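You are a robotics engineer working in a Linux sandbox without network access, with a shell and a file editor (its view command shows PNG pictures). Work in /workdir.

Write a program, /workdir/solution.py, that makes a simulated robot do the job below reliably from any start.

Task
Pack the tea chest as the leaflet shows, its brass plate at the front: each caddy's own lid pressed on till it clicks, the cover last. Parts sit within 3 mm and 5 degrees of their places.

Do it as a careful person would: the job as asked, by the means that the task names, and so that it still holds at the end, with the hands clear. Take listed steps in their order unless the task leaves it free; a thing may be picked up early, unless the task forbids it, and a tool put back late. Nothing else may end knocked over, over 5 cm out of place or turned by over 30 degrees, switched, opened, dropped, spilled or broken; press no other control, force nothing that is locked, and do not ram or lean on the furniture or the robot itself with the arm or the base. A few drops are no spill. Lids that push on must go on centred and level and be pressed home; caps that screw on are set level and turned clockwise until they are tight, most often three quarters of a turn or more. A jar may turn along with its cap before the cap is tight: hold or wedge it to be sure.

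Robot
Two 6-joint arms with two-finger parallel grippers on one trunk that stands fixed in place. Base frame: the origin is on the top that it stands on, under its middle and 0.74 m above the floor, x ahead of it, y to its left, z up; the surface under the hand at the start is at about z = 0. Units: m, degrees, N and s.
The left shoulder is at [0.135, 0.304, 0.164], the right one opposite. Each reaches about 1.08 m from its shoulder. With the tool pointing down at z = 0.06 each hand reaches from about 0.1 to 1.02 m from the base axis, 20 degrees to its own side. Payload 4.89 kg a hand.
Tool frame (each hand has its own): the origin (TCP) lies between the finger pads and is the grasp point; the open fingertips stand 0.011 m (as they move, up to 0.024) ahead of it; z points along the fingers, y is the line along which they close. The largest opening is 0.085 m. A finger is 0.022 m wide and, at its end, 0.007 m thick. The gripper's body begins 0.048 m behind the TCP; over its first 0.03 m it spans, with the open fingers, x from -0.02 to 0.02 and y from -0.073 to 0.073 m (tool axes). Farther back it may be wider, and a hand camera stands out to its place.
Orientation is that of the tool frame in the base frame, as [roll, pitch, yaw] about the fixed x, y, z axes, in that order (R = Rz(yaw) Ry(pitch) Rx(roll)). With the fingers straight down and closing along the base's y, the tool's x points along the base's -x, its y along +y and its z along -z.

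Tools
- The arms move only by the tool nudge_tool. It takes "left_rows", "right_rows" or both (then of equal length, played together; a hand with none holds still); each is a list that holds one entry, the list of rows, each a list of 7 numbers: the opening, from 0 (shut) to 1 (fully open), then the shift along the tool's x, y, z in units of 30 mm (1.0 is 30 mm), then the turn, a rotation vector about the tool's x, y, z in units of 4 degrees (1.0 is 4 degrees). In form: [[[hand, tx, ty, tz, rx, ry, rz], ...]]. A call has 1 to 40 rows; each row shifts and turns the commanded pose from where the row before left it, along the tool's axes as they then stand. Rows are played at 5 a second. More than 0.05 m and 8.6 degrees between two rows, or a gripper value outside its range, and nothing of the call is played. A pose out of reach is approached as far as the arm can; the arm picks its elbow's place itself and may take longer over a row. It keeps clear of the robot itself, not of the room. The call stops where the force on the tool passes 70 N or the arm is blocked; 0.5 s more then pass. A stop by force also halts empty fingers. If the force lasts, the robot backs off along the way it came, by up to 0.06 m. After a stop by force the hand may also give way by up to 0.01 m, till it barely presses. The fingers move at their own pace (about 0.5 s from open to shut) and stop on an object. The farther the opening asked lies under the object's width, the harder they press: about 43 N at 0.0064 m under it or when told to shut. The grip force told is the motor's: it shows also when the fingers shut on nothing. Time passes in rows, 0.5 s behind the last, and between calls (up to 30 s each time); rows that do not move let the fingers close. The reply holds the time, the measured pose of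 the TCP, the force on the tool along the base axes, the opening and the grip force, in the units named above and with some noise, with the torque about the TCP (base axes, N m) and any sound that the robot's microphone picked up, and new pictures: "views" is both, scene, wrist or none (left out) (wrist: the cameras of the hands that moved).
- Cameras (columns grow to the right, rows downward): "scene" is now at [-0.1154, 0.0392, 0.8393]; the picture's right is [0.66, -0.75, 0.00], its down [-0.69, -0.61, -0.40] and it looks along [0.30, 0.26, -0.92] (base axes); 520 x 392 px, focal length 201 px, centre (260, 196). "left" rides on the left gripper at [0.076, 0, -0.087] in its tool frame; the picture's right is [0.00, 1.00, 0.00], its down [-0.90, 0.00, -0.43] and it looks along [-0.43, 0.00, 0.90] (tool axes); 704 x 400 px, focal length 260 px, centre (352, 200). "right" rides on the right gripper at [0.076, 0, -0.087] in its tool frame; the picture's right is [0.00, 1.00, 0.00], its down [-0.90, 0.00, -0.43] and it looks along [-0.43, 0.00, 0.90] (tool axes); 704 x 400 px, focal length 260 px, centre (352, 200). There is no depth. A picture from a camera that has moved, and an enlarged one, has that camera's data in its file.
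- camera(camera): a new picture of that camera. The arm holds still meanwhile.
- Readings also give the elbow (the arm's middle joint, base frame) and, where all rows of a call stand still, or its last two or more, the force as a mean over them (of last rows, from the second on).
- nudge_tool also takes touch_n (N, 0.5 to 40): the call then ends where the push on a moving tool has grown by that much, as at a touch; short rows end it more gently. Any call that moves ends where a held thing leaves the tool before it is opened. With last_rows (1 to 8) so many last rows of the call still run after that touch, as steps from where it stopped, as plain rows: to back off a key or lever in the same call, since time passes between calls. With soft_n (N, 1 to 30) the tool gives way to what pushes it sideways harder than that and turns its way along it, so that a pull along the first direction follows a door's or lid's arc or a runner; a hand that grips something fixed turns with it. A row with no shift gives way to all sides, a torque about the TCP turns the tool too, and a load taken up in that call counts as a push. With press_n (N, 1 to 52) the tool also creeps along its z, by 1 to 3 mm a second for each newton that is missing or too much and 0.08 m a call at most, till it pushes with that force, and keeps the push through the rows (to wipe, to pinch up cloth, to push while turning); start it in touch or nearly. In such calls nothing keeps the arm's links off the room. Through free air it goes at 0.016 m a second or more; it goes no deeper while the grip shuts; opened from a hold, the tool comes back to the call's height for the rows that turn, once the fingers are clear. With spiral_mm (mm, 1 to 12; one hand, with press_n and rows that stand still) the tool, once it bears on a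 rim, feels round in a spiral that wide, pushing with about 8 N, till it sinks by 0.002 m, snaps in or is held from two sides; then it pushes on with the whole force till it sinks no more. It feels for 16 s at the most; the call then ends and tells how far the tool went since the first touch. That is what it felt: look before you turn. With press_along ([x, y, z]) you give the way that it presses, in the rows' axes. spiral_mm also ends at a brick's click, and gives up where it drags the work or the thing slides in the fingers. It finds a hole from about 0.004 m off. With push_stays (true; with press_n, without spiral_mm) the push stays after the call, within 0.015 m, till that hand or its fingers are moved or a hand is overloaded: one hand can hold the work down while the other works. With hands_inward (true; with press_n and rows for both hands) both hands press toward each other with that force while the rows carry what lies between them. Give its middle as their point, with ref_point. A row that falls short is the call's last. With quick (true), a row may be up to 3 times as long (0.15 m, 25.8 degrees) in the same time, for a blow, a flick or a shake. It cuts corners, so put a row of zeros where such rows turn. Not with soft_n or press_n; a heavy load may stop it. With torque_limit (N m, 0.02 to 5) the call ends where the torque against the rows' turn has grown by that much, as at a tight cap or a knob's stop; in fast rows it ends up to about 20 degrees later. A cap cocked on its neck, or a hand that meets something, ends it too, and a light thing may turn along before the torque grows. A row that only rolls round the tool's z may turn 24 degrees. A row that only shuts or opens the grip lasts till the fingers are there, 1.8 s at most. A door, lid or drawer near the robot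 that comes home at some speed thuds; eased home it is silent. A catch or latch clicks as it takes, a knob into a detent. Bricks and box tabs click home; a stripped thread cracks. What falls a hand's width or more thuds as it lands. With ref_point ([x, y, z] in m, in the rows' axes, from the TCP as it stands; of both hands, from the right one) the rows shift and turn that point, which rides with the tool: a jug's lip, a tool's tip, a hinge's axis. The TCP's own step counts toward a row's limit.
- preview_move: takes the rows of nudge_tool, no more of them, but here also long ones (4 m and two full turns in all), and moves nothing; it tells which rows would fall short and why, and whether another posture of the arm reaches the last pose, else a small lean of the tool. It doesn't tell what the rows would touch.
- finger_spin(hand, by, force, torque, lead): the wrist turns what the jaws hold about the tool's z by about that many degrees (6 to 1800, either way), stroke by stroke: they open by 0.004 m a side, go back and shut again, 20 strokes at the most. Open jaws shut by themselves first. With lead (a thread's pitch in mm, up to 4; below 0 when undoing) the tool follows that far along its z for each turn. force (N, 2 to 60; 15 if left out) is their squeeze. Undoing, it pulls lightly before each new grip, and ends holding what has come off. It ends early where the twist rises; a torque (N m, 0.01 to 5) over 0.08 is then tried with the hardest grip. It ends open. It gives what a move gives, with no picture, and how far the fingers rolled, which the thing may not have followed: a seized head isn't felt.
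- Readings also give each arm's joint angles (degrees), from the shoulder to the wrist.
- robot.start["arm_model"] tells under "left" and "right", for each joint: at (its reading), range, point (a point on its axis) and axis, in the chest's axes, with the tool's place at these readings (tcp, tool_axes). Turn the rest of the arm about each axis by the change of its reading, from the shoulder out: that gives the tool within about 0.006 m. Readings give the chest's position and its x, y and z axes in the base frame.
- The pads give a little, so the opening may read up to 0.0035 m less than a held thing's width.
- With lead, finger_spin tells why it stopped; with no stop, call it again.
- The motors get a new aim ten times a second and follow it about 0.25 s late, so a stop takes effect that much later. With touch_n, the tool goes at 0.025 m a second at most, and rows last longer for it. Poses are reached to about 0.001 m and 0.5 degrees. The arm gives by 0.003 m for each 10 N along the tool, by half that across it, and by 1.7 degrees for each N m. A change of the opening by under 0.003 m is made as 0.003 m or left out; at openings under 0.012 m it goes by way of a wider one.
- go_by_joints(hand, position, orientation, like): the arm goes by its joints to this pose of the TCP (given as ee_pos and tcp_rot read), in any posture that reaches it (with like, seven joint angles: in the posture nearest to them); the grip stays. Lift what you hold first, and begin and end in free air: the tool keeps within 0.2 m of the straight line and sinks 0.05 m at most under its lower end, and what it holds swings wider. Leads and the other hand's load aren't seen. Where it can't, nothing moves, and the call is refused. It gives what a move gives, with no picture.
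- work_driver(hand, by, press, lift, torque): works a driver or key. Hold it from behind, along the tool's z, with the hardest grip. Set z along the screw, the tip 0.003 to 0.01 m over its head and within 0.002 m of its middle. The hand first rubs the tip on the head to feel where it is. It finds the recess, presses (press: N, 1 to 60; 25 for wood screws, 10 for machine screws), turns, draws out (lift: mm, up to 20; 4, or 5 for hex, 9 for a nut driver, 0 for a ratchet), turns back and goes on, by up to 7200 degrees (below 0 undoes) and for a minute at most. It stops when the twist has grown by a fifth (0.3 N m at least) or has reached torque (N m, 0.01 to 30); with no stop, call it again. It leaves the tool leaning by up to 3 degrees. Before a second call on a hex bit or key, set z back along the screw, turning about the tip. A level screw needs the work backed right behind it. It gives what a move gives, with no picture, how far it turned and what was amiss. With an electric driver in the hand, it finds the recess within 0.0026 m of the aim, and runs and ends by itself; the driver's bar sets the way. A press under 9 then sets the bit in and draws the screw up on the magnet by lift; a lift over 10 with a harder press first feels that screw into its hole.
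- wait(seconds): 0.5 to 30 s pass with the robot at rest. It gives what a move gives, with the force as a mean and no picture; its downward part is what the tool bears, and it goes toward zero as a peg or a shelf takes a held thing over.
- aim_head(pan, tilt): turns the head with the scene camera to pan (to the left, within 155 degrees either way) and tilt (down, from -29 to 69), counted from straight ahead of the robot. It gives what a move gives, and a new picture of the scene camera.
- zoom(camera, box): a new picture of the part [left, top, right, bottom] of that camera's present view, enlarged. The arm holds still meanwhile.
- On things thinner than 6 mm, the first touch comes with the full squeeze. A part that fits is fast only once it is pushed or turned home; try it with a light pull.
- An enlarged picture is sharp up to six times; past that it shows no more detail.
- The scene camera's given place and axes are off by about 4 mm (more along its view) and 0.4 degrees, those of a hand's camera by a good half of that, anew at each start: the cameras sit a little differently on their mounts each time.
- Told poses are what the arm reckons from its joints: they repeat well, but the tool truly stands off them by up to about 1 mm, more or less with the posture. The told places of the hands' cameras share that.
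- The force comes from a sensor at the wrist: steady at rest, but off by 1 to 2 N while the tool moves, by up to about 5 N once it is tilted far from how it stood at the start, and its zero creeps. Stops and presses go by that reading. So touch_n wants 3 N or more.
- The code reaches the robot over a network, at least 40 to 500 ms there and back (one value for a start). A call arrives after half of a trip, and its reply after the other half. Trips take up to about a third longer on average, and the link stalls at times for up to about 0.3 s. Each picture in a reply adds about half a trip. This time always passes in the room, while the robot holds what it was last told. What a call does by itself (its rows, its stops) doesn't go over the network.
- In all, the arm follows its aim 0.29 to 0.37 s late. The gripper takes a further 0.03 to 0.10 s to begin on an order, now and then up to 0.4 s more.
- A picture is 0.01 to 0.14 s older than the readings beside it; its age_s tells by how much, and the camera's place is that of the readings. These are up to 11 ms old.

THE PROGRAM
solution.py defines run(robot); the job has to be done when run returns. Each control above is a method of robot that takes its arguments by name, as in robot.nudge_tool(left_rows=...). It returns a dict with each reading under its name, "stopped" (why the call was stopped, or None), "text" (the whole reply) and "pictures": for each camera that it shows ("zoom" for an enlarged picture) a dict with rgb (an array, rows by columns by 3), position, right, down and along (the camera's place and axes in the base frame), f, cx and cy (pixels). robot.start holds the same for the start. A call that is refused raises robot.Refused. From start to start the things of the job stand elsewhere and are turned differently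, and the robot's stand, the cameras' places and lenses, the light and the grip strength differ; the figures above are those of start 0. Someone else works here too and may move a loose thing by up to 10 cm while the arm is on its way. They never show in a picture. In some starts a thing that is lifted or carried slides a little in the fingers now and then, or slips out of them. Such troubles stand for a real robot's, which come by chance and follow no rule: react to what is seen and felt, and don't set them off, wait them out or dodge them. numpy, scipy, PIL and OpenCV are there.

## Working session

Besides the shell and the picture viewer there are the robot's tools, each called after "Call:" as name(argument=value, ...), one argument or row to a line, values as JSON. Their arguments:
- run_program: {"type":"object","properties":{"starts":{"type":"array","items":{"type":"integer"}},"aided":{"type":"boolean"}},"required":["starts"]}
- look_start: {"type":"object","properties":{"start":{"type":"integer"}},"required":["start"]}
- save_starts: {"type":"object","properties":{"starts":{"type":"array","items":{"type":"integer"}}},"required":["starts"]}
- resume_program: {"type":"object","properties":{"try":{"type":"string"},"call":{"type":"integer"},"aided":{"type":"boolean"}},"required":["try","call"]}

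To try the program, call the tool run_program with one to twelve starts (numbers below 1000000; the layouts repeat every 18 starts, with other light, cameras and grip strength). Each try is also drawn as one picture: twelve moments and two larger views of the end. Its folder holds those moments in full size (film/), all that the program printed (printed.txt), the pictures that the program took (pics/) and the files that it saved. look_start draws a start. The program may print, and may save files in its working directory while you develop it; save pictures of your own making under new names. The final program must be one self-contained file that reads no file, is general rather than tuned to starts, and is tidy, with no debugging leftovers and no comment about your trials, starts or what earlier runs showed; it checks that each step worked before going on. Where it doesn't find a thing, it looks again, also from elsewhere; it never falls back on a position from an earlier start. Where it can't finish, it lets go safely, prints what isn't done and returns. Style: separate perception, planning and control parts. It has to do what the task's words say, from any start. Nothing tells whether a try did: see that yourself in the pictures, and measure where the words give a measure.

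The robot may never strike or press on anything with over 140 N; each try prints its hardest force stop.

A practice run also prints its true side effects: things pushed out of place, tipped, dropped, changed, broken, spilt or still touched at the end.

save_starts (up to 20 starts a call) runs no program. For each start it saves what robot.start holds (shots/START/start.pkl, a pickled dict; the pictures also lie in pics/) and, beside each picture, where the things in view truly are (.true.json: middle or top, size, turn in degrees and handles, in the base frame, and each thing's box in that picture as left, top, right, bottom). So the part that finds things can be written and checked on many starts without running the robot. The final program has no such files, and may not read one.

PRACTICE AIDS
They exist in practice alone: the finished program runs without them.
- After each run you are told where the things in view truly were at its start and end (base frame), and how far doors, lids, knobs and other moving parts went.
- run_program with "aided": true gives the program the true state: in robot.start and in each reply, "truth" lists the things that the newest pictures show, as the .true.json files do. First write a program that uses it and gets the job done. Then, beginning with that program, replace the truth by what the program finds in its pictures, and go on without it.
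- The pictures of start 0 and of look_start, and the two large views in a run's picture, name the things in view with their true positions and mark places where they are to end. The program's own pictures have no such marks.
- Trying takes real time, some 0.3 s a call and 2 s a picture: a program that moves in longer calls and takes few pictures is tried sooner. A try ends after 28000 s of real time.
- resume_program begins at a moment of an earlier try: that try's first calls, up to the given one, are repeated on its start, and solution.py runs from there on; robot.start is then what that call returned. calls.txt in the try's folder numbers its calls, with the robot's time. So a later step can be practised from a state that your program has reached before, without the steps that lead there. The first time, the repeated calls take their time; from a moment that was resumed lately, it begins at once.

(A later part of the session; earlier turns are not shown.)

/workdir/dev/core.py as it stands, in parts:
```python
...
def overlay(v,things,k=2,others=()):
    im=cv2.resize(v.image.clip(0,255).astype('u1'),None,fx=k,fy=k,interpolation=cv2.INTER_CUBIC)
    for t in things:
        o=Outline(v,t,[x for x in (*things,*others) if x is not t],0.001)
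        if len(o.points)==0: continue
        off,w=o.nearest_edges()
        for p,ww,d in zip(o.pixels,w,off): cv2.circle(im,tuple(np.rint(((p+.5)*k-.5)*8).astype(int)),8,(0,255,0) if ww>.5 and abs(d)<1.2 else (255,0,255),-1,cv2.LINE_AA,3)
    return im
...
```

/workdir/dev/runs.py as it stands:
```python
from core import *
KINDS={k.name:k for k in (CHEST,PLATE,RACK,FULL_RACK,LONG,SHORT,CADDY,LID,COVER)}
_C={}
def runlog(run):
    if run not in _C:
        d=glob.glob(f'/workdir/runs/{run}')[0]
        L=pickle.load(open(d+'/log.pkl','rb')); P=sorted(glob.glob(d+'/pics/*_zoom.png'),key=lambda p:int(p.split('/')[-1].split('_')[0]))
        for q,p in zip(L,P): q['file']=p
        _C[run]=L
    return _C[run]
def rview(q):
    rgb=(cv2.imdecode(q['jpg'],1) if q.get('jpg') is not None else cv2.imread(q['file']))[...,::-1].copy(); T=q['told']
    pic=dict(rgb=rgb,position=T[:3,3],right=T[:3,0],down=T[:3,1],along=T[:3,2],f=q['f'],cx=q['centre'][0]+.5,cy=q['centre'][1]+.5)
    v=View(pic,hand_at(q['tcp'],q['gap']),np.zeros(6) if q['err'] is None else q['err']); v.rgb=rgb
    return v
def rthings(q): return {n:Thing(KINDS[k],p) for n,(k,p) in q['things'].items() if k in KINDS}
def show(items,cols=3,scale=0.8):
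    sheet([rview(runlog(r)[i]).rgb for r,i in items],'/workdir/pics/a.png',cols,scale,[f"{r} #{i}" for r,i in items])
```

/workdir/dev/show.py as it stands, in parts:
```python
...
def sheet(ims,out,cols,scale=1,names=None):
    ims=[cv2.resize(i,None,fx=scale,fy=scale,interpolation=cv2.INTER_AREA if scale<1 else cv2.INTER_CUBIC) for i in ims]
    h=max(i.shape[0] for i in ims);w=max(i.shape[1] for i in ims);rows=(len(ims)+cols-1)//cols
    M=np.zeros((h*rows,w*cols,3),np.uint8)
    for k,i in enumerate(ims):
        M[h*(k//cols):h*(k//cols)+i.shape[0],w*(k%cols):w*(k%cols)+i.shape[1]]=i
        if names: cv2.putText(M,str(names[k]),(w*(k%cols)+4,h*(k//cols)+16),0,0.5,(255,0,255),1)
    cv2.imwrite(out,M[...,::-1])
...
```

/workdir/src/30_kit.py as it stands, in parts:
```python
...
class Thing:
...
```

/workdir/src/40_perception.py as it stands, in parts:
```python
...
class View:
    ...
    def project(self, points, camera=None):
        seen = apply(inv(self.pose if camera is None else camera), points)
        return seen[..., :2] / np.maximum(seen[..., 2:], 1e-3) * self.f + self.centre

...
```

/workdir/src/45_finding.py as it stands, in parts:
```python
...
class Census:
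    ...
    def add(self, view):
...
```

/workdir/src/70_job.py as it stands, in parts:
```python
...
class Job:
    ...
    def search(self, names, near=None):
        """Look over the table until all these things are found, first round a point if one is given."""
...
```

```bash
cd /workdir && grep -v "^\[[0-9]* [0-9]*s\]       at\|picture#" runs/033_start21/log.txt | sed -n 25,190p | cut -c1-170
```

```text
[115 169s]   fit#27 refit short divider 0.91 (248.1,220.8,4.0 y0.1 t0.0) moved[-0.1  0.2  0. ] err[1.1 0.8 0. ] dyaw 0.1 TILT 0 short
[115 169s] plan first short divider chest  
[116 169s]   -> left pick (248.1,198.8,44.9 y-89.9 t0.0) drop (310.2,15.3,48.8 y0.1 t0.0) w 0.004 open 0.02  righting 0 goal tilt 0 chest
[116 169s] grasp first short divider
[118 174s]   fit#28 refit short divider 0.82 (247.9,220.3,4.0 y-0.2 t0.0) moved[-0.1 -0.5  0. ] err[0.9 0.3 0. ] dyaw -0.2 TILT 0 short
[122 180s]   gap 0.0041
[123 181s] DROP first short divider 1 of 3
[124 182s] SETBACK install induced drop
[124 182s] mislay first short divider
[125 184s] install first short divider
[125 184s] locate first short divider   
[134 196s]   ANYHOW short divider 0.2 round [248. 220.  26.] s0.80 at [254.4 224.3  27.9] tilt 163 err[7.4 2.3 1.9] dyaw -0.4 TILT 0 short
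[143 224s]   ANYHOW short divider 0.05 round [254. 224.  28.] s0.87 at [248.6 222.4  24.6] tilt 0 err[ 1.6  0.4 -1.4] dyaw -0.3 TILT 0 short
[143 224s] examine first short divider
[146 241s]   fit#35 refit short divider 0.90 (249.4,222.7,2.6 y-0.3 t0.0) moved[0.8 0.3 0. ] err[ 2.4  0.7 -1.4] dyaw -0.3 TILT 0 short
[146 241s] plan first short divider chest  
[147 241s]   -> left pick (249.3,200.7,43.5 y89.7 t0.0) drop (266.2,15.2,48.8 y0.1 t0.0) w 0.004 open 0.02  righting 0 goal tilt 0 chest
[147 241s] grasp first short divider
[149 246s]   fit#36 refit short divider 0.93 (248.4,223.1,2.6 y-0.3 t0.0) moved[-1.   0.4  0. ] err[ 1.4  1.1 -1.4] dyaw -0.3 TILT 0 short
[153 252s]   gap 0.0041
[153 252s] bring_over
[157 257s]   fit#37 fit_held short divider 0.81 (322.4,16.4,99.4 y-90.1 t0.1) moved[-0.1  0.9 -0. ] err[1.4 0.5 1.4] dyaw -0.1 TILT 4 short
[157 257s]   fit#37 fit_held short divider 0.84 (325.3,16.0,90.4 y-90.1 t0.1) moved[ 2.8  0.5 -9. ] err[ 4.3  0.1 -7.6] dyaw -0.1 TILT 4 short
[157 257s]   fit#37 fit_held short divider 0.83 (323.1,16.0,90.3 y-90.1 t5.6) moved[ 2.7  0.5 -9.2] err[ 4.3  0.  -7.8] dyaw -0.1 TILT 4 short
[157 257s]   fit#37 fit_held short divider 0.85 (323.1,16.0,89.9 y-90.1 t5.9) moved[ 2.8  0.5 -9.6] err[ 4.4  0.  -8.2] dyaw -0.1 TILT 4 short
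[157 257s]   fit#37 refit chest 0.84 (288.3,-13.8,-0.1 y0.0 t0.0) moved[ 0.1 -0.  -0. ] 
[157 257s] set_down  
[194 307s]    stopped stopped in row 1 (left hand): the force on the tool changed by as much as was asked; the commanded pose now li heard None gap 0.0041 0.0851
[196 309s] SETBACK set_down it came to rest 16 mm above its seat
[196 309s] SETBACK install it came to rest 16 mm above its seat
[197 311s] install first short divider
[197 311s] bring_over
[200 312s]   fit#38 fit_held short divider 0.86 (322.3,15.8,99.0 y-90.0 t0.0) moved[-0.2 -0.1  0. ] err[1.3 0.8 2. ] dyaw 0.0 TILT 4 short
[200 312s]   fit#38 fit_held short divider 0.86 (324.4,15.5,92.5 y-90.0 t0.0) moved[ 1.9 -0.4 -6.5] err[ 3.4  0.5 -4.5] dyaw 0.0 TILT 4 short
[200 312s]   fit#38 fit_held short divider 0.90 (322.3,15.5,91.6 y-90.0 t5.2) moved[ 1.7 -0.4 -7.4] err[ 3.3  0.5 -5.4] dyaw 0.0 TILT 4 short
[200 312s]   fit#38 fit_held short divider 0.89 (322.4,15.5,91.3 y-90.0 t5.4) moved[ 1.9 -0.4 -7.7] err[ 3.4  0.5 -5.8] dyaw 0.0 TILT 4 short
[200 312s]   fit#38 refit chest 0.87 (287.2,-13.5,0.1 y-0.0 t0.0) moved[-1.1  0.3  0.2] 
[200 312s] set_down  
[235 360s]    stopped stopped in row 3 (left hand): the force on the tool changed by as much as was asked; the commanded pose now li heard None gap 0.0041 0.0851
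[239 365s]   => set_down 2.5
[239 365s] check_seated first short divider
[239 365s] offset_from_seat first short divider
[242 368s]   fit#39 refit chest 0.85 (287.5,-13.5,-0.0 y0.1 t0.0) moved[ 0.4  0.1 -0.1] 
[242 368s]   fit#39 refit short divider 0.78 (287.5,15.5,8.0 y-89.9 t0.0) moved[ 0. -0.  0.] err[ 1.5  0.5 -0. ] dyaw 0.1 TILT 0 short
[242 368s]   => offset_from_seat 0.0
[242 368s] install second short divider
[242 368s] examine second short divider
[245 370s]   fit#40 refit short divider 0.89 (208.1,220.4,4.0 y0.0 t0.0) moved[ 0.1 -0.5 -0. ] err[ 1.1  0.4 -0. ] dyaw 0.0 TILT 0 short
[245 370s] plan second short divider chest  
[246 370s]   -> left pick (208.1,198.4,44.9 y-90.0 t0.0) drop (309.6,-42.4,48.9 y0.1 t0.0) w 0.004 open 0.02  righting 0 goal tilt 0 chest
[246 370s] grasp second short divider
[248 376s]   fit#41 refit short divider 0.78 (207.9,220.3,4.0 y-0.3 t0.0) moved[-0.2 -0.1  0. ] err[ 0.9  0.3 -0. ] dyaw -0.3 TILT 0 short
[252 382s]   gap 0.0041
[253 384s] DROP second short divider 2 of 4
[254 385s] SETBACK install induced drop
[254 385s] mislay second short divider
[255 386s] install second short divider
[255 386s] locate second short divider   
[264 400s]   ANYHOW short divider 0.2 round [221. 201.  22.] s0.84 at [220.5 220.6  17.4] tilt 54 err[ 0.5  0.6 -0.6] dyaw 0.2 TILT 55 short
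[273 425s]   ANYHOW short divider 0.05 round [221. 221.  17.] s0.85 at [220.7 220.7  17.5] tilt 54 err[ 0.7  0.7 -0.5] dyaw 0.1 TILT 55 short
[273 425s] mislay second short divider
[273 425s] locate second short divider   
[282 448s]   ANYHOW short divider 0.2 round [221. 221.  18.] s0.84 at [220.8 220.4  16.7] tilt 55 err[ 0.8  0.4 -1.3] dyaw 0.1 TILT 55 short
[291 471s]   ANYHOW short divider 0.05 round [221. 220.  17.] s0.84 at [220.7 220.6  17.8] tilt 54 err[ 0.7  0.6 -0.2] dyaw 0.0 TILT 55 short
[291 471s] examine rack
[294 487s]   fit#54 refit rack 0.98 (248.1,220.7,0.0 y0.1 t0.0) moved[-0.2  0.1 -0. ] 
[294 487s] plan second short divider rack  
[295 487s]   -> left pick (227.5,178.7,48.6 y-89.9 t14.3) drop (208.2,178.6,48.9 y-89.9 t0.0) w 0.004 open 0.068  righting 40 goal tilt 0 rack
[295 487s] grasp second short divider
[297 492s]   fit#55 refit short divider 0.88 (238.6,220.4,5.0 y0.0 t54.3) moved[ 0.1 -0.1  0. ] err[ 0.8  0.5 -0.2] dyaw 0.0 TILT 55 short
[301 499s]   gap 0.0041
[301 499s] bring_over
[305 501s]   fit#56 fit_held short divider 0.77 (209.2,173.1,100.0 y0.1 t0.1) moved[  1.3 -13.    0. ] err[  1.2 -11.8   3. ] dyaw 0.1 TILT 3 short
[305 501s]   fit#56 fit_held short divider 0.90 (208.7,184.4,92.3 y0.1 t0.1) moved[ 0.9 -1.7 -7.6] err[ 0.8 -0.6 -4.7] dyaw 0.1 TILT 3 short
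[305 501s]   fit#56 fit_held short divider 0.91 (208.7,184.4,92.3 y0.1 t0.3) moved[ 0.9 -1.6 -7.6] err[ 0.8 -0.5 -4.7] dyaw 0.1 TILT 3 short
[305 501s]   fit#56 fit_held short divider 0.95 (208.5,187.8,88.3 y0.1 t1.0) moved[  0.7   1.3 -11.6] err[ 0.5  2.4 -8.7] dyaw 0.1 TILT 3 short
[305 501s]   fit#56 refit rack 0.95 (247.8,220.6,0.0 y0.1 t0.0) moved[-0.3 -0.1  0. ] 
[305 501s] set_down  
[318 519s]   => set_down -3.5
[318 519s] examine second short divider
[321 524s]   fit#57 refit short divider 0.88 (208.5,221.8,4.0 y0.3 t0.0) moved[0.6 1.3 0. ] err[ 1.5  0.8 -0. ] dyaw 0.3 TILT 0 short
[321 524s] plan second short divider chest  
[322 524s]   -> left pick (208.6,199.8,44.9 y-89.7 t0.0) drop (309.6,-42.4,48.9 y0.1 t0.0) w 0.004 open 0.02  righting 0 goal tilt 0 chest
[322 524s] grasp second short divider
[324 530s]   fit#58 refit short divider 0.88 (208.5,221.3,4.0 y0.4 t0.0) moved[-0.  -0.5  0. ] err[ 1.5  0.3 -0. ] dyaw 0.4 TILT 0 short
[328 536s]   gap 0.0041
[328 536s] bring_over
[332 540s]   fit#59 fit_held short divider 0.53 (323.8,-41.5,99.4 y90.1 t0.2) moved[1.  0.7 0. ] err[1.7 0.5 0.4] dyaw 0.1 TILT 0 short
[332 540s]   fit#59 fit_held short divider 0.95 (323.5,-42.8,78.6 y90.1 t0.2) moved[  0.7  -0.7 -20.8] err[  1.4  -0.8 -20.4] dyaw 0.1 TILT 0 short
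[332 540s]   fit#59 fit_held short divider 0.95 (323.0,-42.9,78.2 y90.1 t0.5) moved[  0.5  -0.7 -21.2] err[  1.2  -0.9 -20.8] dyaw 0.1 TILT 0 short
[332 540s]   fit#59 fit_held short divider 0.96 (323.4,-42.8,78.5 y90.1 t0.1) moved[  0.7  -0.7 -20.9] err[  1.4  -0.8 -20.5] dyaw 0.1 TILT 0 short
[332 540s]   fit#59 refit chest 0.85 (287.4,-13.5,-0.2 y0.1 t0.0) moved[-0.1  0.  -0.1] 
[332 540s] set_down  
[366 587s] SETBACK set_down it came to rest -13 mm above its seat
[366 587s] SETBACK install it came to rest -13 mm above its seat
[367 588s] install second short divider
[367 588s] bring_over
[370 590s]   fit#60 fit_held short divider 0.96 (323.7,-43.1,79.3 y90.0 t0.1) moved[ 0.2 -0.1 -0. ] err[  0.7  -1.1 -20.7] dyaw 0.0 TILT 0 short
[370 590s]   fit#60 fit_held short divider 0.96 (323.7,-43.1,79.4 y90.0 t0.1) moved[ 0.2 -0.1  0.1] err[  0.7  -1.1 -20.6] dyaw 0.0 TILT 0 short
[370 590s]   fit#60 fit_held short divider 0.96 (323.5,-43.1,79.6 y90.0 t0.4) moved[ 0.2 -0.1  0.3] err[  0.6  -1.1 -20.4] dyaw 0.0 TILT 0 short
[370 590s]   fit#60 fit_held short divider 0.96 (323.5,-43.1,79.6 y90.0 t0.4) moved[ 0.2 -0.1  0.3] err[  0.6  -1.1 -20.4] dyaw 0.0 TILT 0 short
[370 590s]   fit#60 refit chest 0.91 (287.4,-13.0,-0.1 y0.1 t0.0) moved[0.1 0.5 0.1] 
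[370 590s] set_down  
[404 636s] SETBACK set_down it came to rest -12 mm above its seat
[404 636s] SETBACK install it came to rest -12 mm above its seat
[405 637s] install second short divider
[405 637s] put_back
[406 641s] set_down  
[421 660s]   => set_down -7.0
[421 660s] mislay second short divider
[421 660s] locate second short divider   
[430 673s]   ANYHOW short divider 0.2 round [208. 221.  26.] s0.78 at [208.2 224.6  25.7] tilt 0 err[ 1.2  0.6 -0.3] dyaw -0.3 TILT 0 short
[439 703s]   ANYHOW short divider 0.05 round [208. 225.  26.] s0.87 at [208.1 225.   26. ] tilt 0 err[1.1 1.  0. ] dyaw -0.3 TILT 0 short
[439 703s] examine second short divider
[442 722s]   fit#67 refit short divider 0.84 (208.2,224.7,4.0 y179.4 t0.0) moved[ 0.1 -0.3  0. ] err[1.2 0.7 0. ] dyaw -0.6 TILT 0 short
[442 722s] plan second short divider chest  
[443 722s]   -> left pick (208.0,202.8,44.9 y89.4 t0.0) drop (265.5,-42.0,48.8 y0.1 t0.0) w 0.004 open 0.02  righting 0 goal tilt 0 chest
[443 722s] grasp second short divider
[445 731s]   fit#68 refit short divider 0.95 (208.1,225.0,4.0 y179.7 t0.0) moved[-0.1  0.3  0. ] err[1.1 1.  0. ] dyaw -0.3 TILT 0 short
[449 737s]   gap 0.0041
[449 737s] bring_over
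[453 742s]   fit#69 fit_held short divider 0.84 (322.4,-41.2,99.2 y90.0 t0.2) moved[ 1.   0.8 -0. ] err[1.5 0.8 0.1] dyaw 0.0 TILT 0 short
[453 742s]   fit#69 fit_held short divider 0.85 (324.4,-41.5,93.5 y90.0 t0.2) moved[ 2.9  0.5 -5.7] err[ 3.5  0.5 -5.5] dyaw 0.0 TILT 0 short
[453 742s]   fit#69 fit_held short divider 0.85 (324.3,-41.5,92.9 y90.0 t0.6) moved[ 3.1  0.5 -6.2] err[ 3.6  0.5 -6.1] dyaw 0.0 TILT 0 short
[453 742s]   fit#69 fit_held short divider 0.87 (324.6,-41.6,91.6 y90.0 t1.1) moved[ 3.5  0.4 -7.6] err[ 4.   0.4 -7.4] dyaw 0.0 TILT 0 short
[453 742s]   fit#69 refit chest 0.90 (287.9,-12.3,0.1 y0.2 t0.0) moved[0.4 0.7 0.2] 
[453 742s] set_down  
[481 780s]   => set_down -0.1
[481 780s] check_seated second short divider
[481 780s] offset_from_seat second short divider
[484 783s]   fit#70 refit chest 0.89 (287.0,-12.1,-0.1 y0.0 t0.0) moved[-0.9  0.2 -0.2] 
[484 783s]   fit#70 refit short divider 0.71 (287.0,-41.1,7.9 y90.1 t0.0) moved[-0.  0. -0.] err[ 2.   0.9 -0.1] dyaw 0.1 TILT 0 short
[484 783s]   => offset_from_seat 0.0
[484 783s] {'nudge_tool': [72, 206, 409], 'preview_move': [71, 87, 0], 'zoom': [71, 43, 0], 'nudge_tool/short': [270, 484, 374]}
[484 783s] END ['first short divider', 'long divider', 'second short divider'] real 952 cpu 130
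```

```bash
cd /workdir && grep "picture#\|plan_to_table\|preview" runs/033_start24/log.txt | sed -n 20,45p | cut -c1-170; cat dev/t_bare.py | cut -c1-200; cat dev/core.py | cut -c1-200
```

```text
[70 141s]  picture#19 left (221.9,205.4,247.6 y30.0 t0.0) f428
[73 144s]  picture#20 left (221.7,233.5,248.0 y-29.8 t0.1) f428
[76 149s]  picture#21 left (247.4,190.7,247.8 y90.0 t0.2) f428
[80 166s]  picture#22 right (268.9,-15.3,154.4 y-0.1 t0.1) f573
[83 169s]  picture#23 right (279.1,-0.2,154.3 y-60.1 t0.1) f362
[86 174s]  picture#24 right (277.9,-31.1,154.5 y59.9 t0.3) f362
[90 181s]  picture#25 right (248.9,199.1,258.2 y0.2 t0.1) f428
[93 184s]  picture#26 right (263.8,224.0,259.2 y-60.1 t0.2) f428
[96 190s]  picture#27 right (262.7,174.7,259.8 y59.8 t0.2) f428
[99 212s]  picture#28 right (260.4,199.6,153.6 y0.1 t0.2) f620
[102 215s]  picture#29 right (268.6,214.9,153.0 y-59.9 t0.3) f505
[105 220s]  picture#30 right (269.0,185.0,153.0 y59.9 t0.2) f490
[105 220s] plan_to_table cover 
[108 248s]  picture#31 right (409.5,-474.6,359.4 y0.0 t0.3) f428
[111 250s]  picture#32 right (369.9,-474.5,359.5 y0.0 t0.3) f428
[114 252s]  picture#33 right (329.9,-515.0,359.2 y-0.0 t0.1) f428
[117 255s]  picture#34 right (279.8,-514.9,360.1 y0.0 t0.1) f428
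[120 257s]  picture#35 right (240.3,-514.6,360.1 y0.0 t0.0) f428
[123 263s]  picture#36 right (249.3,200.0,259.2 y0.0 t0.1) f428
[126 266s]  picture#37 right (264.1,224.7,259.4 y-60.1 t0.1) f428
[129 271s]  picture#38 right (264.2,174.6,259.6 y59.9 t0.0) f428
[132 295s]  picture#39 right (260.6,200.2,153.9 y-0.2 t0.1) f620
[135 298s]  picture#40 right (268.9,215.3,153.9 y-60.2 t0.1) f505
[138 303s]  picture#41 right (268.7,184.8,154.0 y60.0 t0.2) f490
[141 327s]  picture#42 right (248.7,199.8,259.9 y-0.1 t0.3) f428
[144 330s]  picture#43 right (262.9,224.9,259.9 y-59.9 t0.2) f428
from t_plan import *
from runs import runlog
L=runlog('032_start24')
def rv(q):
    rgb=cv2.imdecode(q['jpg'],1)[...,::-1].copy(); T=q['told']
    v=View(dict(rgb=rgb,position=T[:3,3],right=T[:3,0],down=T[:3,1],along=T[:3,2],f=q['f'],cx=q['centre'][0]+.5,cy=q['centre'][1]+.5),hand_at(q['tcp'],q['gap']),np.zeros(6) if q['err'] is None else q[
W={n:Thing(KINDS[k],p) for n,(k,p) in L[12]['things'].items()}; j=mk(W,[])
exec(open('/workdir/src/45_finding.py').read()[open('/workdir/src/45_finding.py').read().index('def is_bare'):open('/workdir/src/45_finding.py').read().index('def tint_misfits')])
t=W['cover']; t0=time.time(); P=list(islice(free_patches(t,seats_on_table(t,UPRIGHT),W['chest'],[j.arms[0].reach]*2,[*j.others('cover'),working_space(W['long divider'])]),40)); print(time.time()-t0)
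vs=[rv(L[i]) for i in (0,1,12,13)]
for p in P[:14]: print(np.round(p.place[:2],2),[(bool(v.shows(footprint(p)).all()),bool(is_bare(v,p,list(W.values())))) for v in vs])
print(time.time()-t0)
import sys,glob,time;sys.path.insert(0,'/workdir/dev')
for f in sorted(glob.glob('/workdir/src/[0-4]*.py')): exec(compile(open(f).read(),f,'exec'))
from data import DIRS,shots,load,sheet
import pickle
np.set_printoptions(precision=2,suppress=True,linewidth=170)
def mkview(q,err=None): return View(q,hand_at(q['tcp'],q['gap']),np.zeros(6) if err is None else err)
def truth(s,q=None):
    T=pickle.load(open(DIRS[s]+'/truth.pkl','rb')) if s!=17 else {}
    ts=list(T.values()) if T else [t for q2 in shots(s) for t in q2['truth']]
    D={t['name']+(str(t['centre'][0]) if 'short' in t['name'] else ''):t for t in ts}
    if q: D.update({t['name']+(str(t['centre'][0]) if 'short' in t['name'] else ''):t for t in q['truth']})
    W={}
    for n,t in D.items():
        k={'long':LONG,'short':SHORT}.get(n.split()[0]) or (CADDY if 'tea caddy' in n else LID if 'caddy lid' in n else COVER if 'cover' in n else None)
        if k: W[n]=Thing(k,upright(*t['centre'][:2],t['foot_top_z'][0],t['yaw']+90));W[n].colour=n.split()[0]
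    x,y=W['long divider'].place[:2]
    W['chest']=Thing(CHEST,upright(x,y-0.235));W['rack']=Thing(RACK,upright(x-0.04,y))
    return W
def overlay(v,things,k=2,others=()):
    im=cv2.resize(v.image.clip(0,255).astype('u1'),None,fx=k,fy=k,interpolation=cv2.INTER_CUBIC)
    for t in things:
        o=Outline(v,t,[x for x in (*things,*others) if x is not t],0.001)
        if len(o.points)==0: continue
        off,w=o.nearest_edges()
        for p,ww,d in zip(o.pixels,w,off): cv2.circle(im,tuple(np.rint(((p+.5)*k-.5)*8).astype(int)),8,(0,255,0) if ww>.5 and abs(d)<1.2 else (255,0,255),-1,cv2.LINE_AA,3)
    return im
def calib(S,W,side):
    vs=[mkview(q) for q in S if q['name'].startswith(side[0].upper()+'chest')]
    if len(vs)<2: return np.zeros(6),None
    return mount_error_from(vs,W['chest'],[t for n,t in W.items() if n!='chest'])
```

```bash
cd /workdir/dev && python3 -c "
from runs import *
show([('033_start21',59),('033_start21',69),('033_start21',37),('033_start21',56)],2,1.0)" | cut -c1-200
```

```text
(no output)
```

View /workdir/pics/a.png

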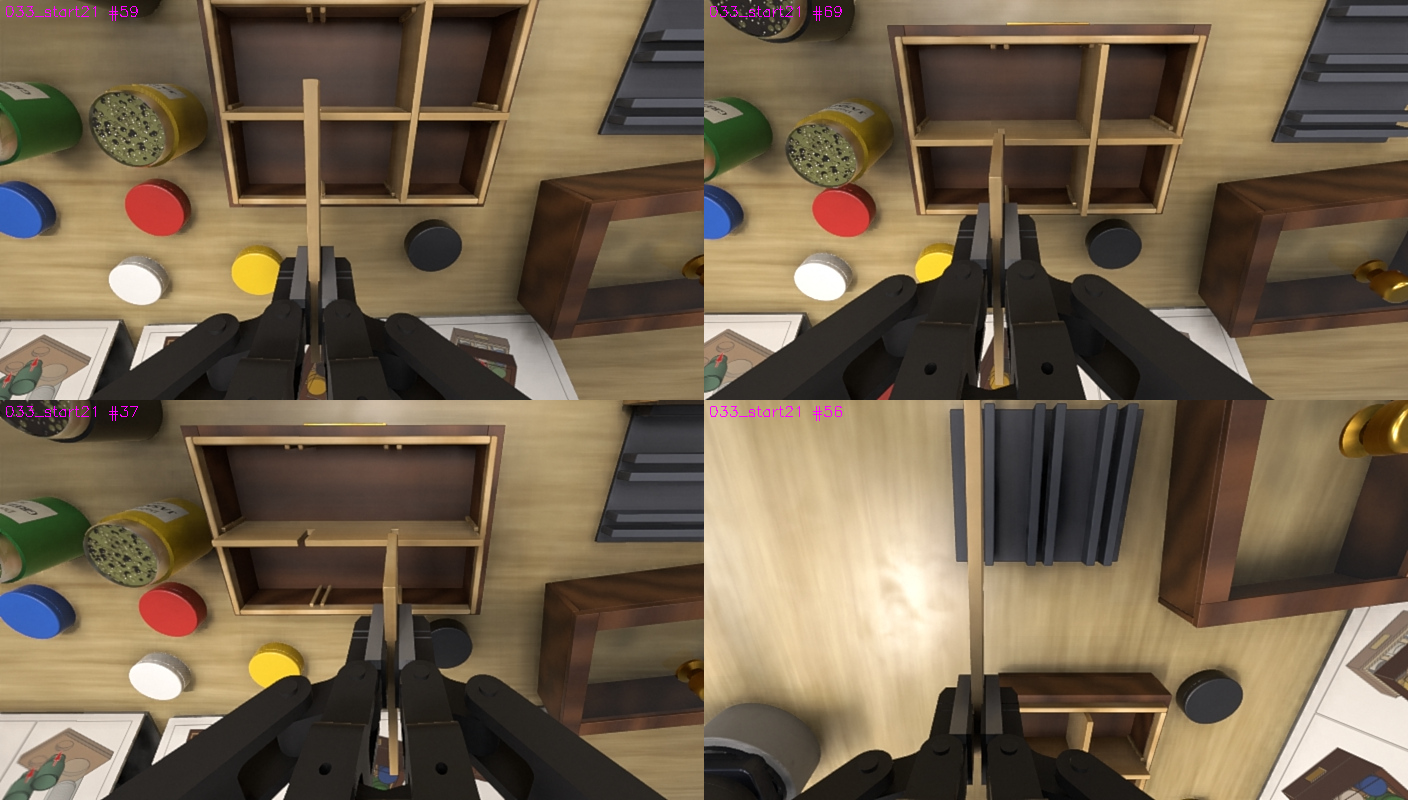

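```bash
cd /workdir/dev && cat > /tmp/t1.py <<'E'
import sys; sys.path.insert(0,'/workdir/dev')
from runs import *
L=runlog('033_start21'); ims=[]
for i,ks in ((59,(0,1)),(56,(0,1))):
    q=L[i]; v=rview(q)
    for k in ks:
        kind,p0,loose,pivot,p1,oth=q['fits'][k]
        t=Thing(KINDS[kind],p1); print(i,k,(inv(p1)@v.pose)[:3,3]*1000)
        im=overlay(v,[t],3); c=int(v.project(t.middle)[0]*3); ims.append(im[:900,c-170:c+170])
sheet(ims,'/workdir/pics/a.png',4,1.0)
E
python3 /tmp/t1.py | cut -c1-200; grep -h "fit_held short" ../runs/03[01]*/log.txt ../runs/02[89]*/log.txt 2>/dev/null | awk '{print $7}' | sort | uniq -c | head -60 | tr '\n' ' '; ls ../runs | tr '\n' ' '
```

```text
59 0 [  3.63  54.95 126.61]
59 1 [  4.99  54.54 147.43]
56 0 [  3.25  47.73 130.87]
56 1 [  3.64  36.46 138.46]
      1 0.76       2 0.77       1 0.80       2 0.81       3 0.83       1 0.85       2 0.86       2 0.87       1 0.88       1 0.89       3 0.90       2 0.91       4 0.92       8 0.93 002_start1 003_start4 004_start4 005_start4 006_start4 007_start4 008_start4 009_start4 010_start4 011_start4 012_start0 012_start4 013_start0 014_start4 015_start4 016_start0 016_start3 017_start0 017_start1 017_start17 017_start9 018_start0 018_start1 018_start10 018_start11 018_start2 018_start5 018_start6 018_start7 018_start8 018_start9 019_start4 020_start4 020_start7 021_start0 021_start1 021_start10 021_start11 021_start12 021_start2 021_start3 021_start5 021_start6 021_start7 021_start8 021_start9 022_start18 022_start19 022_start20 022_start21 022_start25 022_start26 022_start28 022_start30 022_start31 022_start32 022_start33 022_start34 023_start18 024_start18 025_start19 025_start21 025_start25 025_start26 025_start28 026_start18 026_start20 026_start30 026_start31 026_start32 026_start34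 027_start30 028_start22 029_start19 029_start20 029_start21 029_start23 029_start24 029_start25 029_start26 029_start27 029_start28 029_start29 030_start19 030_start20 030_start22 030_start24 030_start25 030_start27 030_start28 030_start35 031_start6 032_start24 033_start21 033_start24 
```

View /workdir/pics/a.png

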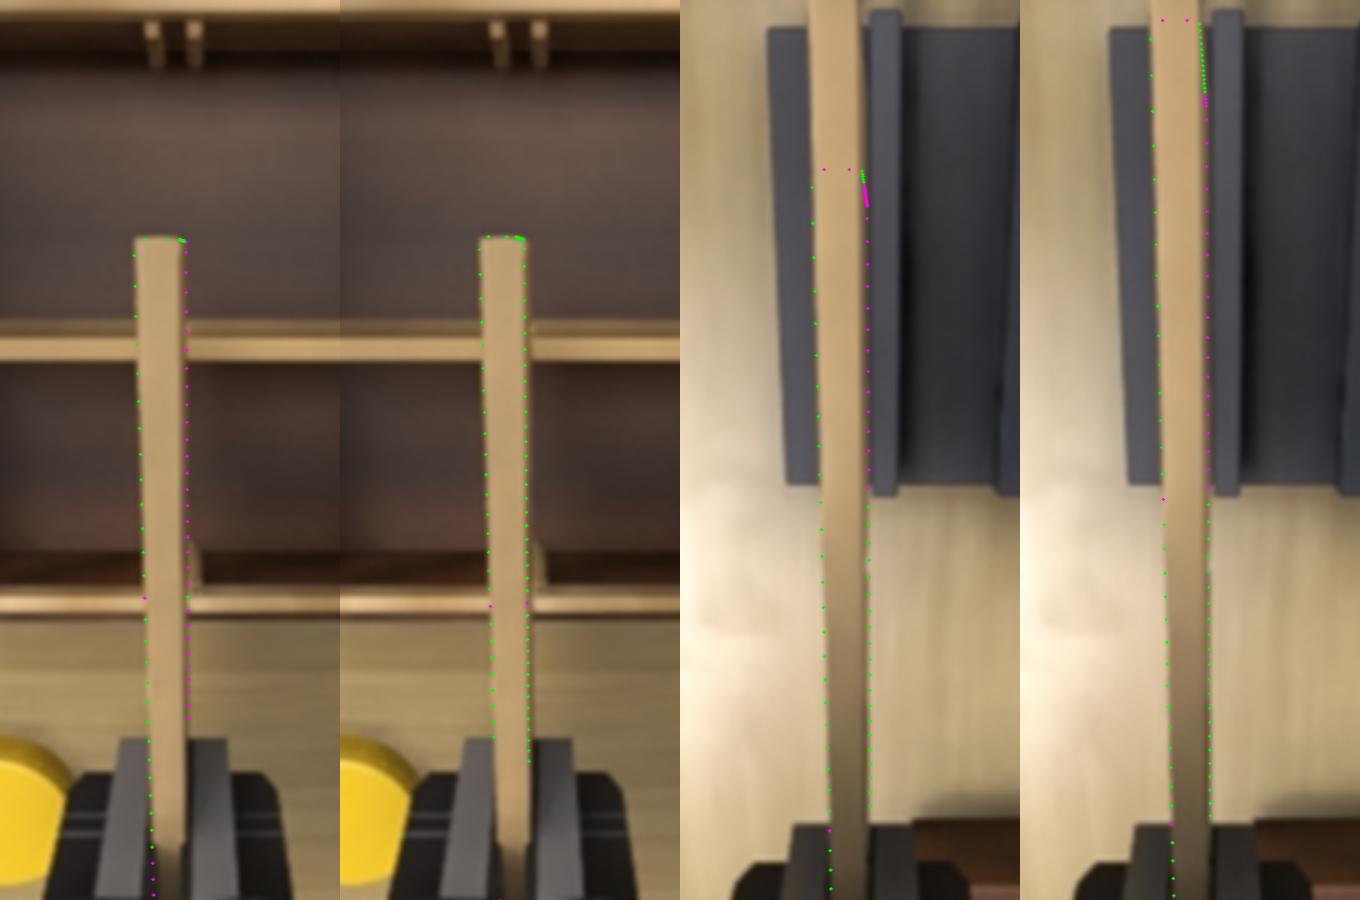

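```bash
cd /workdir && cat > /tmp/t2.py <<'E'
import glob,re,numpy as np
for f in sorted(glob.glob('runs/0[23]*/log.txt')):
    seen=set()
    for l in open(f):
        m=re.search(r'fit#(\d+) (?:fit_held|bring_over|measure\w*) (.*?) ([01]\.\d\d) .*moved\[(.*?)\] err\[(.*?)\] dyaw (\S+) TILT (\d+)',l)
        if m and m[1] not in seen and 'chest' not in m[2]:
            seen.add(m[1]); mv=np.array(m[4].split(),float); e=np.array(m[5].split(),float); pre=e-mv
            if abs(pre[2])>1.6 or int(m[7])>1 or np.abs(mv).max()>2.5: print(f[5:17],m[1],m[2],m[3],'prior err',pre.round(1),'after',e,'tilt',m[7])
    if seen: print('   ',f[5:17],len(seen))
E
python3 /tmp/t2.py | cut -c1-200
```

```text
    021_start0/l 22
021_start1/l 66 lid 0.72 prior err [ 1.3 -0.5 -1.7] after [ 1.3 -0.8 -1.7] tilt 7
021_start1/l 68 lid 0.90 prior err [ 1.  -1.1 -2. ] after [ 1.7 -1.9 -2. ] tilt 3
    021_start1/l 12
    021_start10/ 1
    021_start11/ 16
    021_start12/ 5
    021_start2/l 16
021_start3/l 55 lid 0.87 prior err [ 0.5  0.1 -1.3] after [ 0.6  0.4 -1.3] tilt 3
    021_start3/l 12
    021_start5/l 16
    021_start6/l 17
    021_start7/l 15
021_start8/l 54 lid 0.52 prior err [-0.6 -0.6  3.9] after [-0.9 -0.9  3.9] tilt 1
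021_start8/l 55 lid 0.45 prior err [-2.  -1.3  2.6] after [-1.5  0.4  2.6] tilt 16
    021_start8/l 17
    021_start9/l 16
023_start18/ 23 long divider 0.80 prior err [ -0.4   0.5 -17.7] after [ -0.6  -1.3 -17.7] tilt 13
023_start18/ 30 short divider 0.94 prior err [ 0.7  0.3 -2. ] after [ 1.8  0.1 -2.2] tilt 3
    023_start18/ 9
    025_start19/ 1
    025_start25/ 1
026_start18/ 35 short divider 0.88 prior err [ 0.  -0.8  2.5] after [ 0.7 -0.   2.4] tilt 4
026_start18/ 36 short divider 0.85 prior err [ 0.8 -0.4  2.5] after [ 0.1 -0.5  2.6] tilt 3
026_start18/ 39 short divider 0.82 prior err [ 0.9 -0.3  3.6] after [1.2 0.2 3.6] tilt 4
026_start18/ 40 short divider 0.85 prior err [ 1.5 -0.5  3.8] after [ 1.3 -0.3  3.8] tilt 4
026_start18/ 70 caddy 0.77 prior err [-0.8  0.7  2.4] after [-0.7  1.5  2.5] tilt 2
    026_start18/ 14
026_start20/ 21 long divider 0.76 prior err [1.7 0.4 9.3] after [1.3 0.2 9.3] tilt 1
    026_start20/ 7
026_start30/ 88 lid 0.80 prior err [-0.3  0.4 -1.7] after [ 0.4 -1.8 -1.7] tilt 2
    026_start30/ 7
    026_start31/ 5
    026_start32/ 15
026_start34/ 14 long divider 0.77 prior err [ 0.  -0.9 -0.5] after [-0.3 -0.7 -0.5] tilt 5
    026_start34/ 10
    027_start30/ 22
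    028_start22/ 1
    029_start24/ 1
    029_start27/ 2
    029_start29/ 2
    030_start19/ 6
030_start20/ 73 caddy 0.85 prior err [ 0.7  1.8 -2.6] after [ 1.7  1.6 -2.6] tilt 0
    030_start20/ 11
    030_start22/ 2
    030_start25/ 5
030_start27/ 16 long divider 0.55 prior err [-0.7 -1.4 -0.1] after [-0.9 -0.8 -0.1] tilt 5
    030_start27/ 2
    030_start28/ 5
030_start35/ 13 long divider 0.76 prior err [-0.7  1.   4.9] after [-0.6  1.9  4.9] tilt 0
    030_start35/ 1
033_start21/ 37 short divider 0.81 prior err [ 1.5 -0.4  1.4] after [1.4 0.5 1.4] tilt 4
033_start21/ 38 short divider 0.86 prior err [1.5 0.9 2. ] after [1.3 0.8 2. ] tilt 4
033_start21/ 56 short divider 0.77 prior err [-0.1  1.2  3. ] after [  1.2 -11.8   3. ] tilt 3
033_start21/ 60 short divider 0.96 prior err [  0.5  -1.  -20.7] after [  0.7  -1.1 -20.7] tilt 0
    033_start21/ 7
```

```bash
cd /workdir/dev && python3 -c "
from runs import *
show([('033_start24',i) for i in (0,1,4,5,25,30,31,33,35)],3,0.7)" | cut -c1-200; ls ../runs/033_start24/film | head -20
```

```text
00_0s.png
01_27s.png
02_67s.png
03_111s.png
04_174s.png
05_271s.png
06_392s.png
07_565s.png
08_734s.png
09_953s.png
10_1348s.png
11_1460s.png
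```

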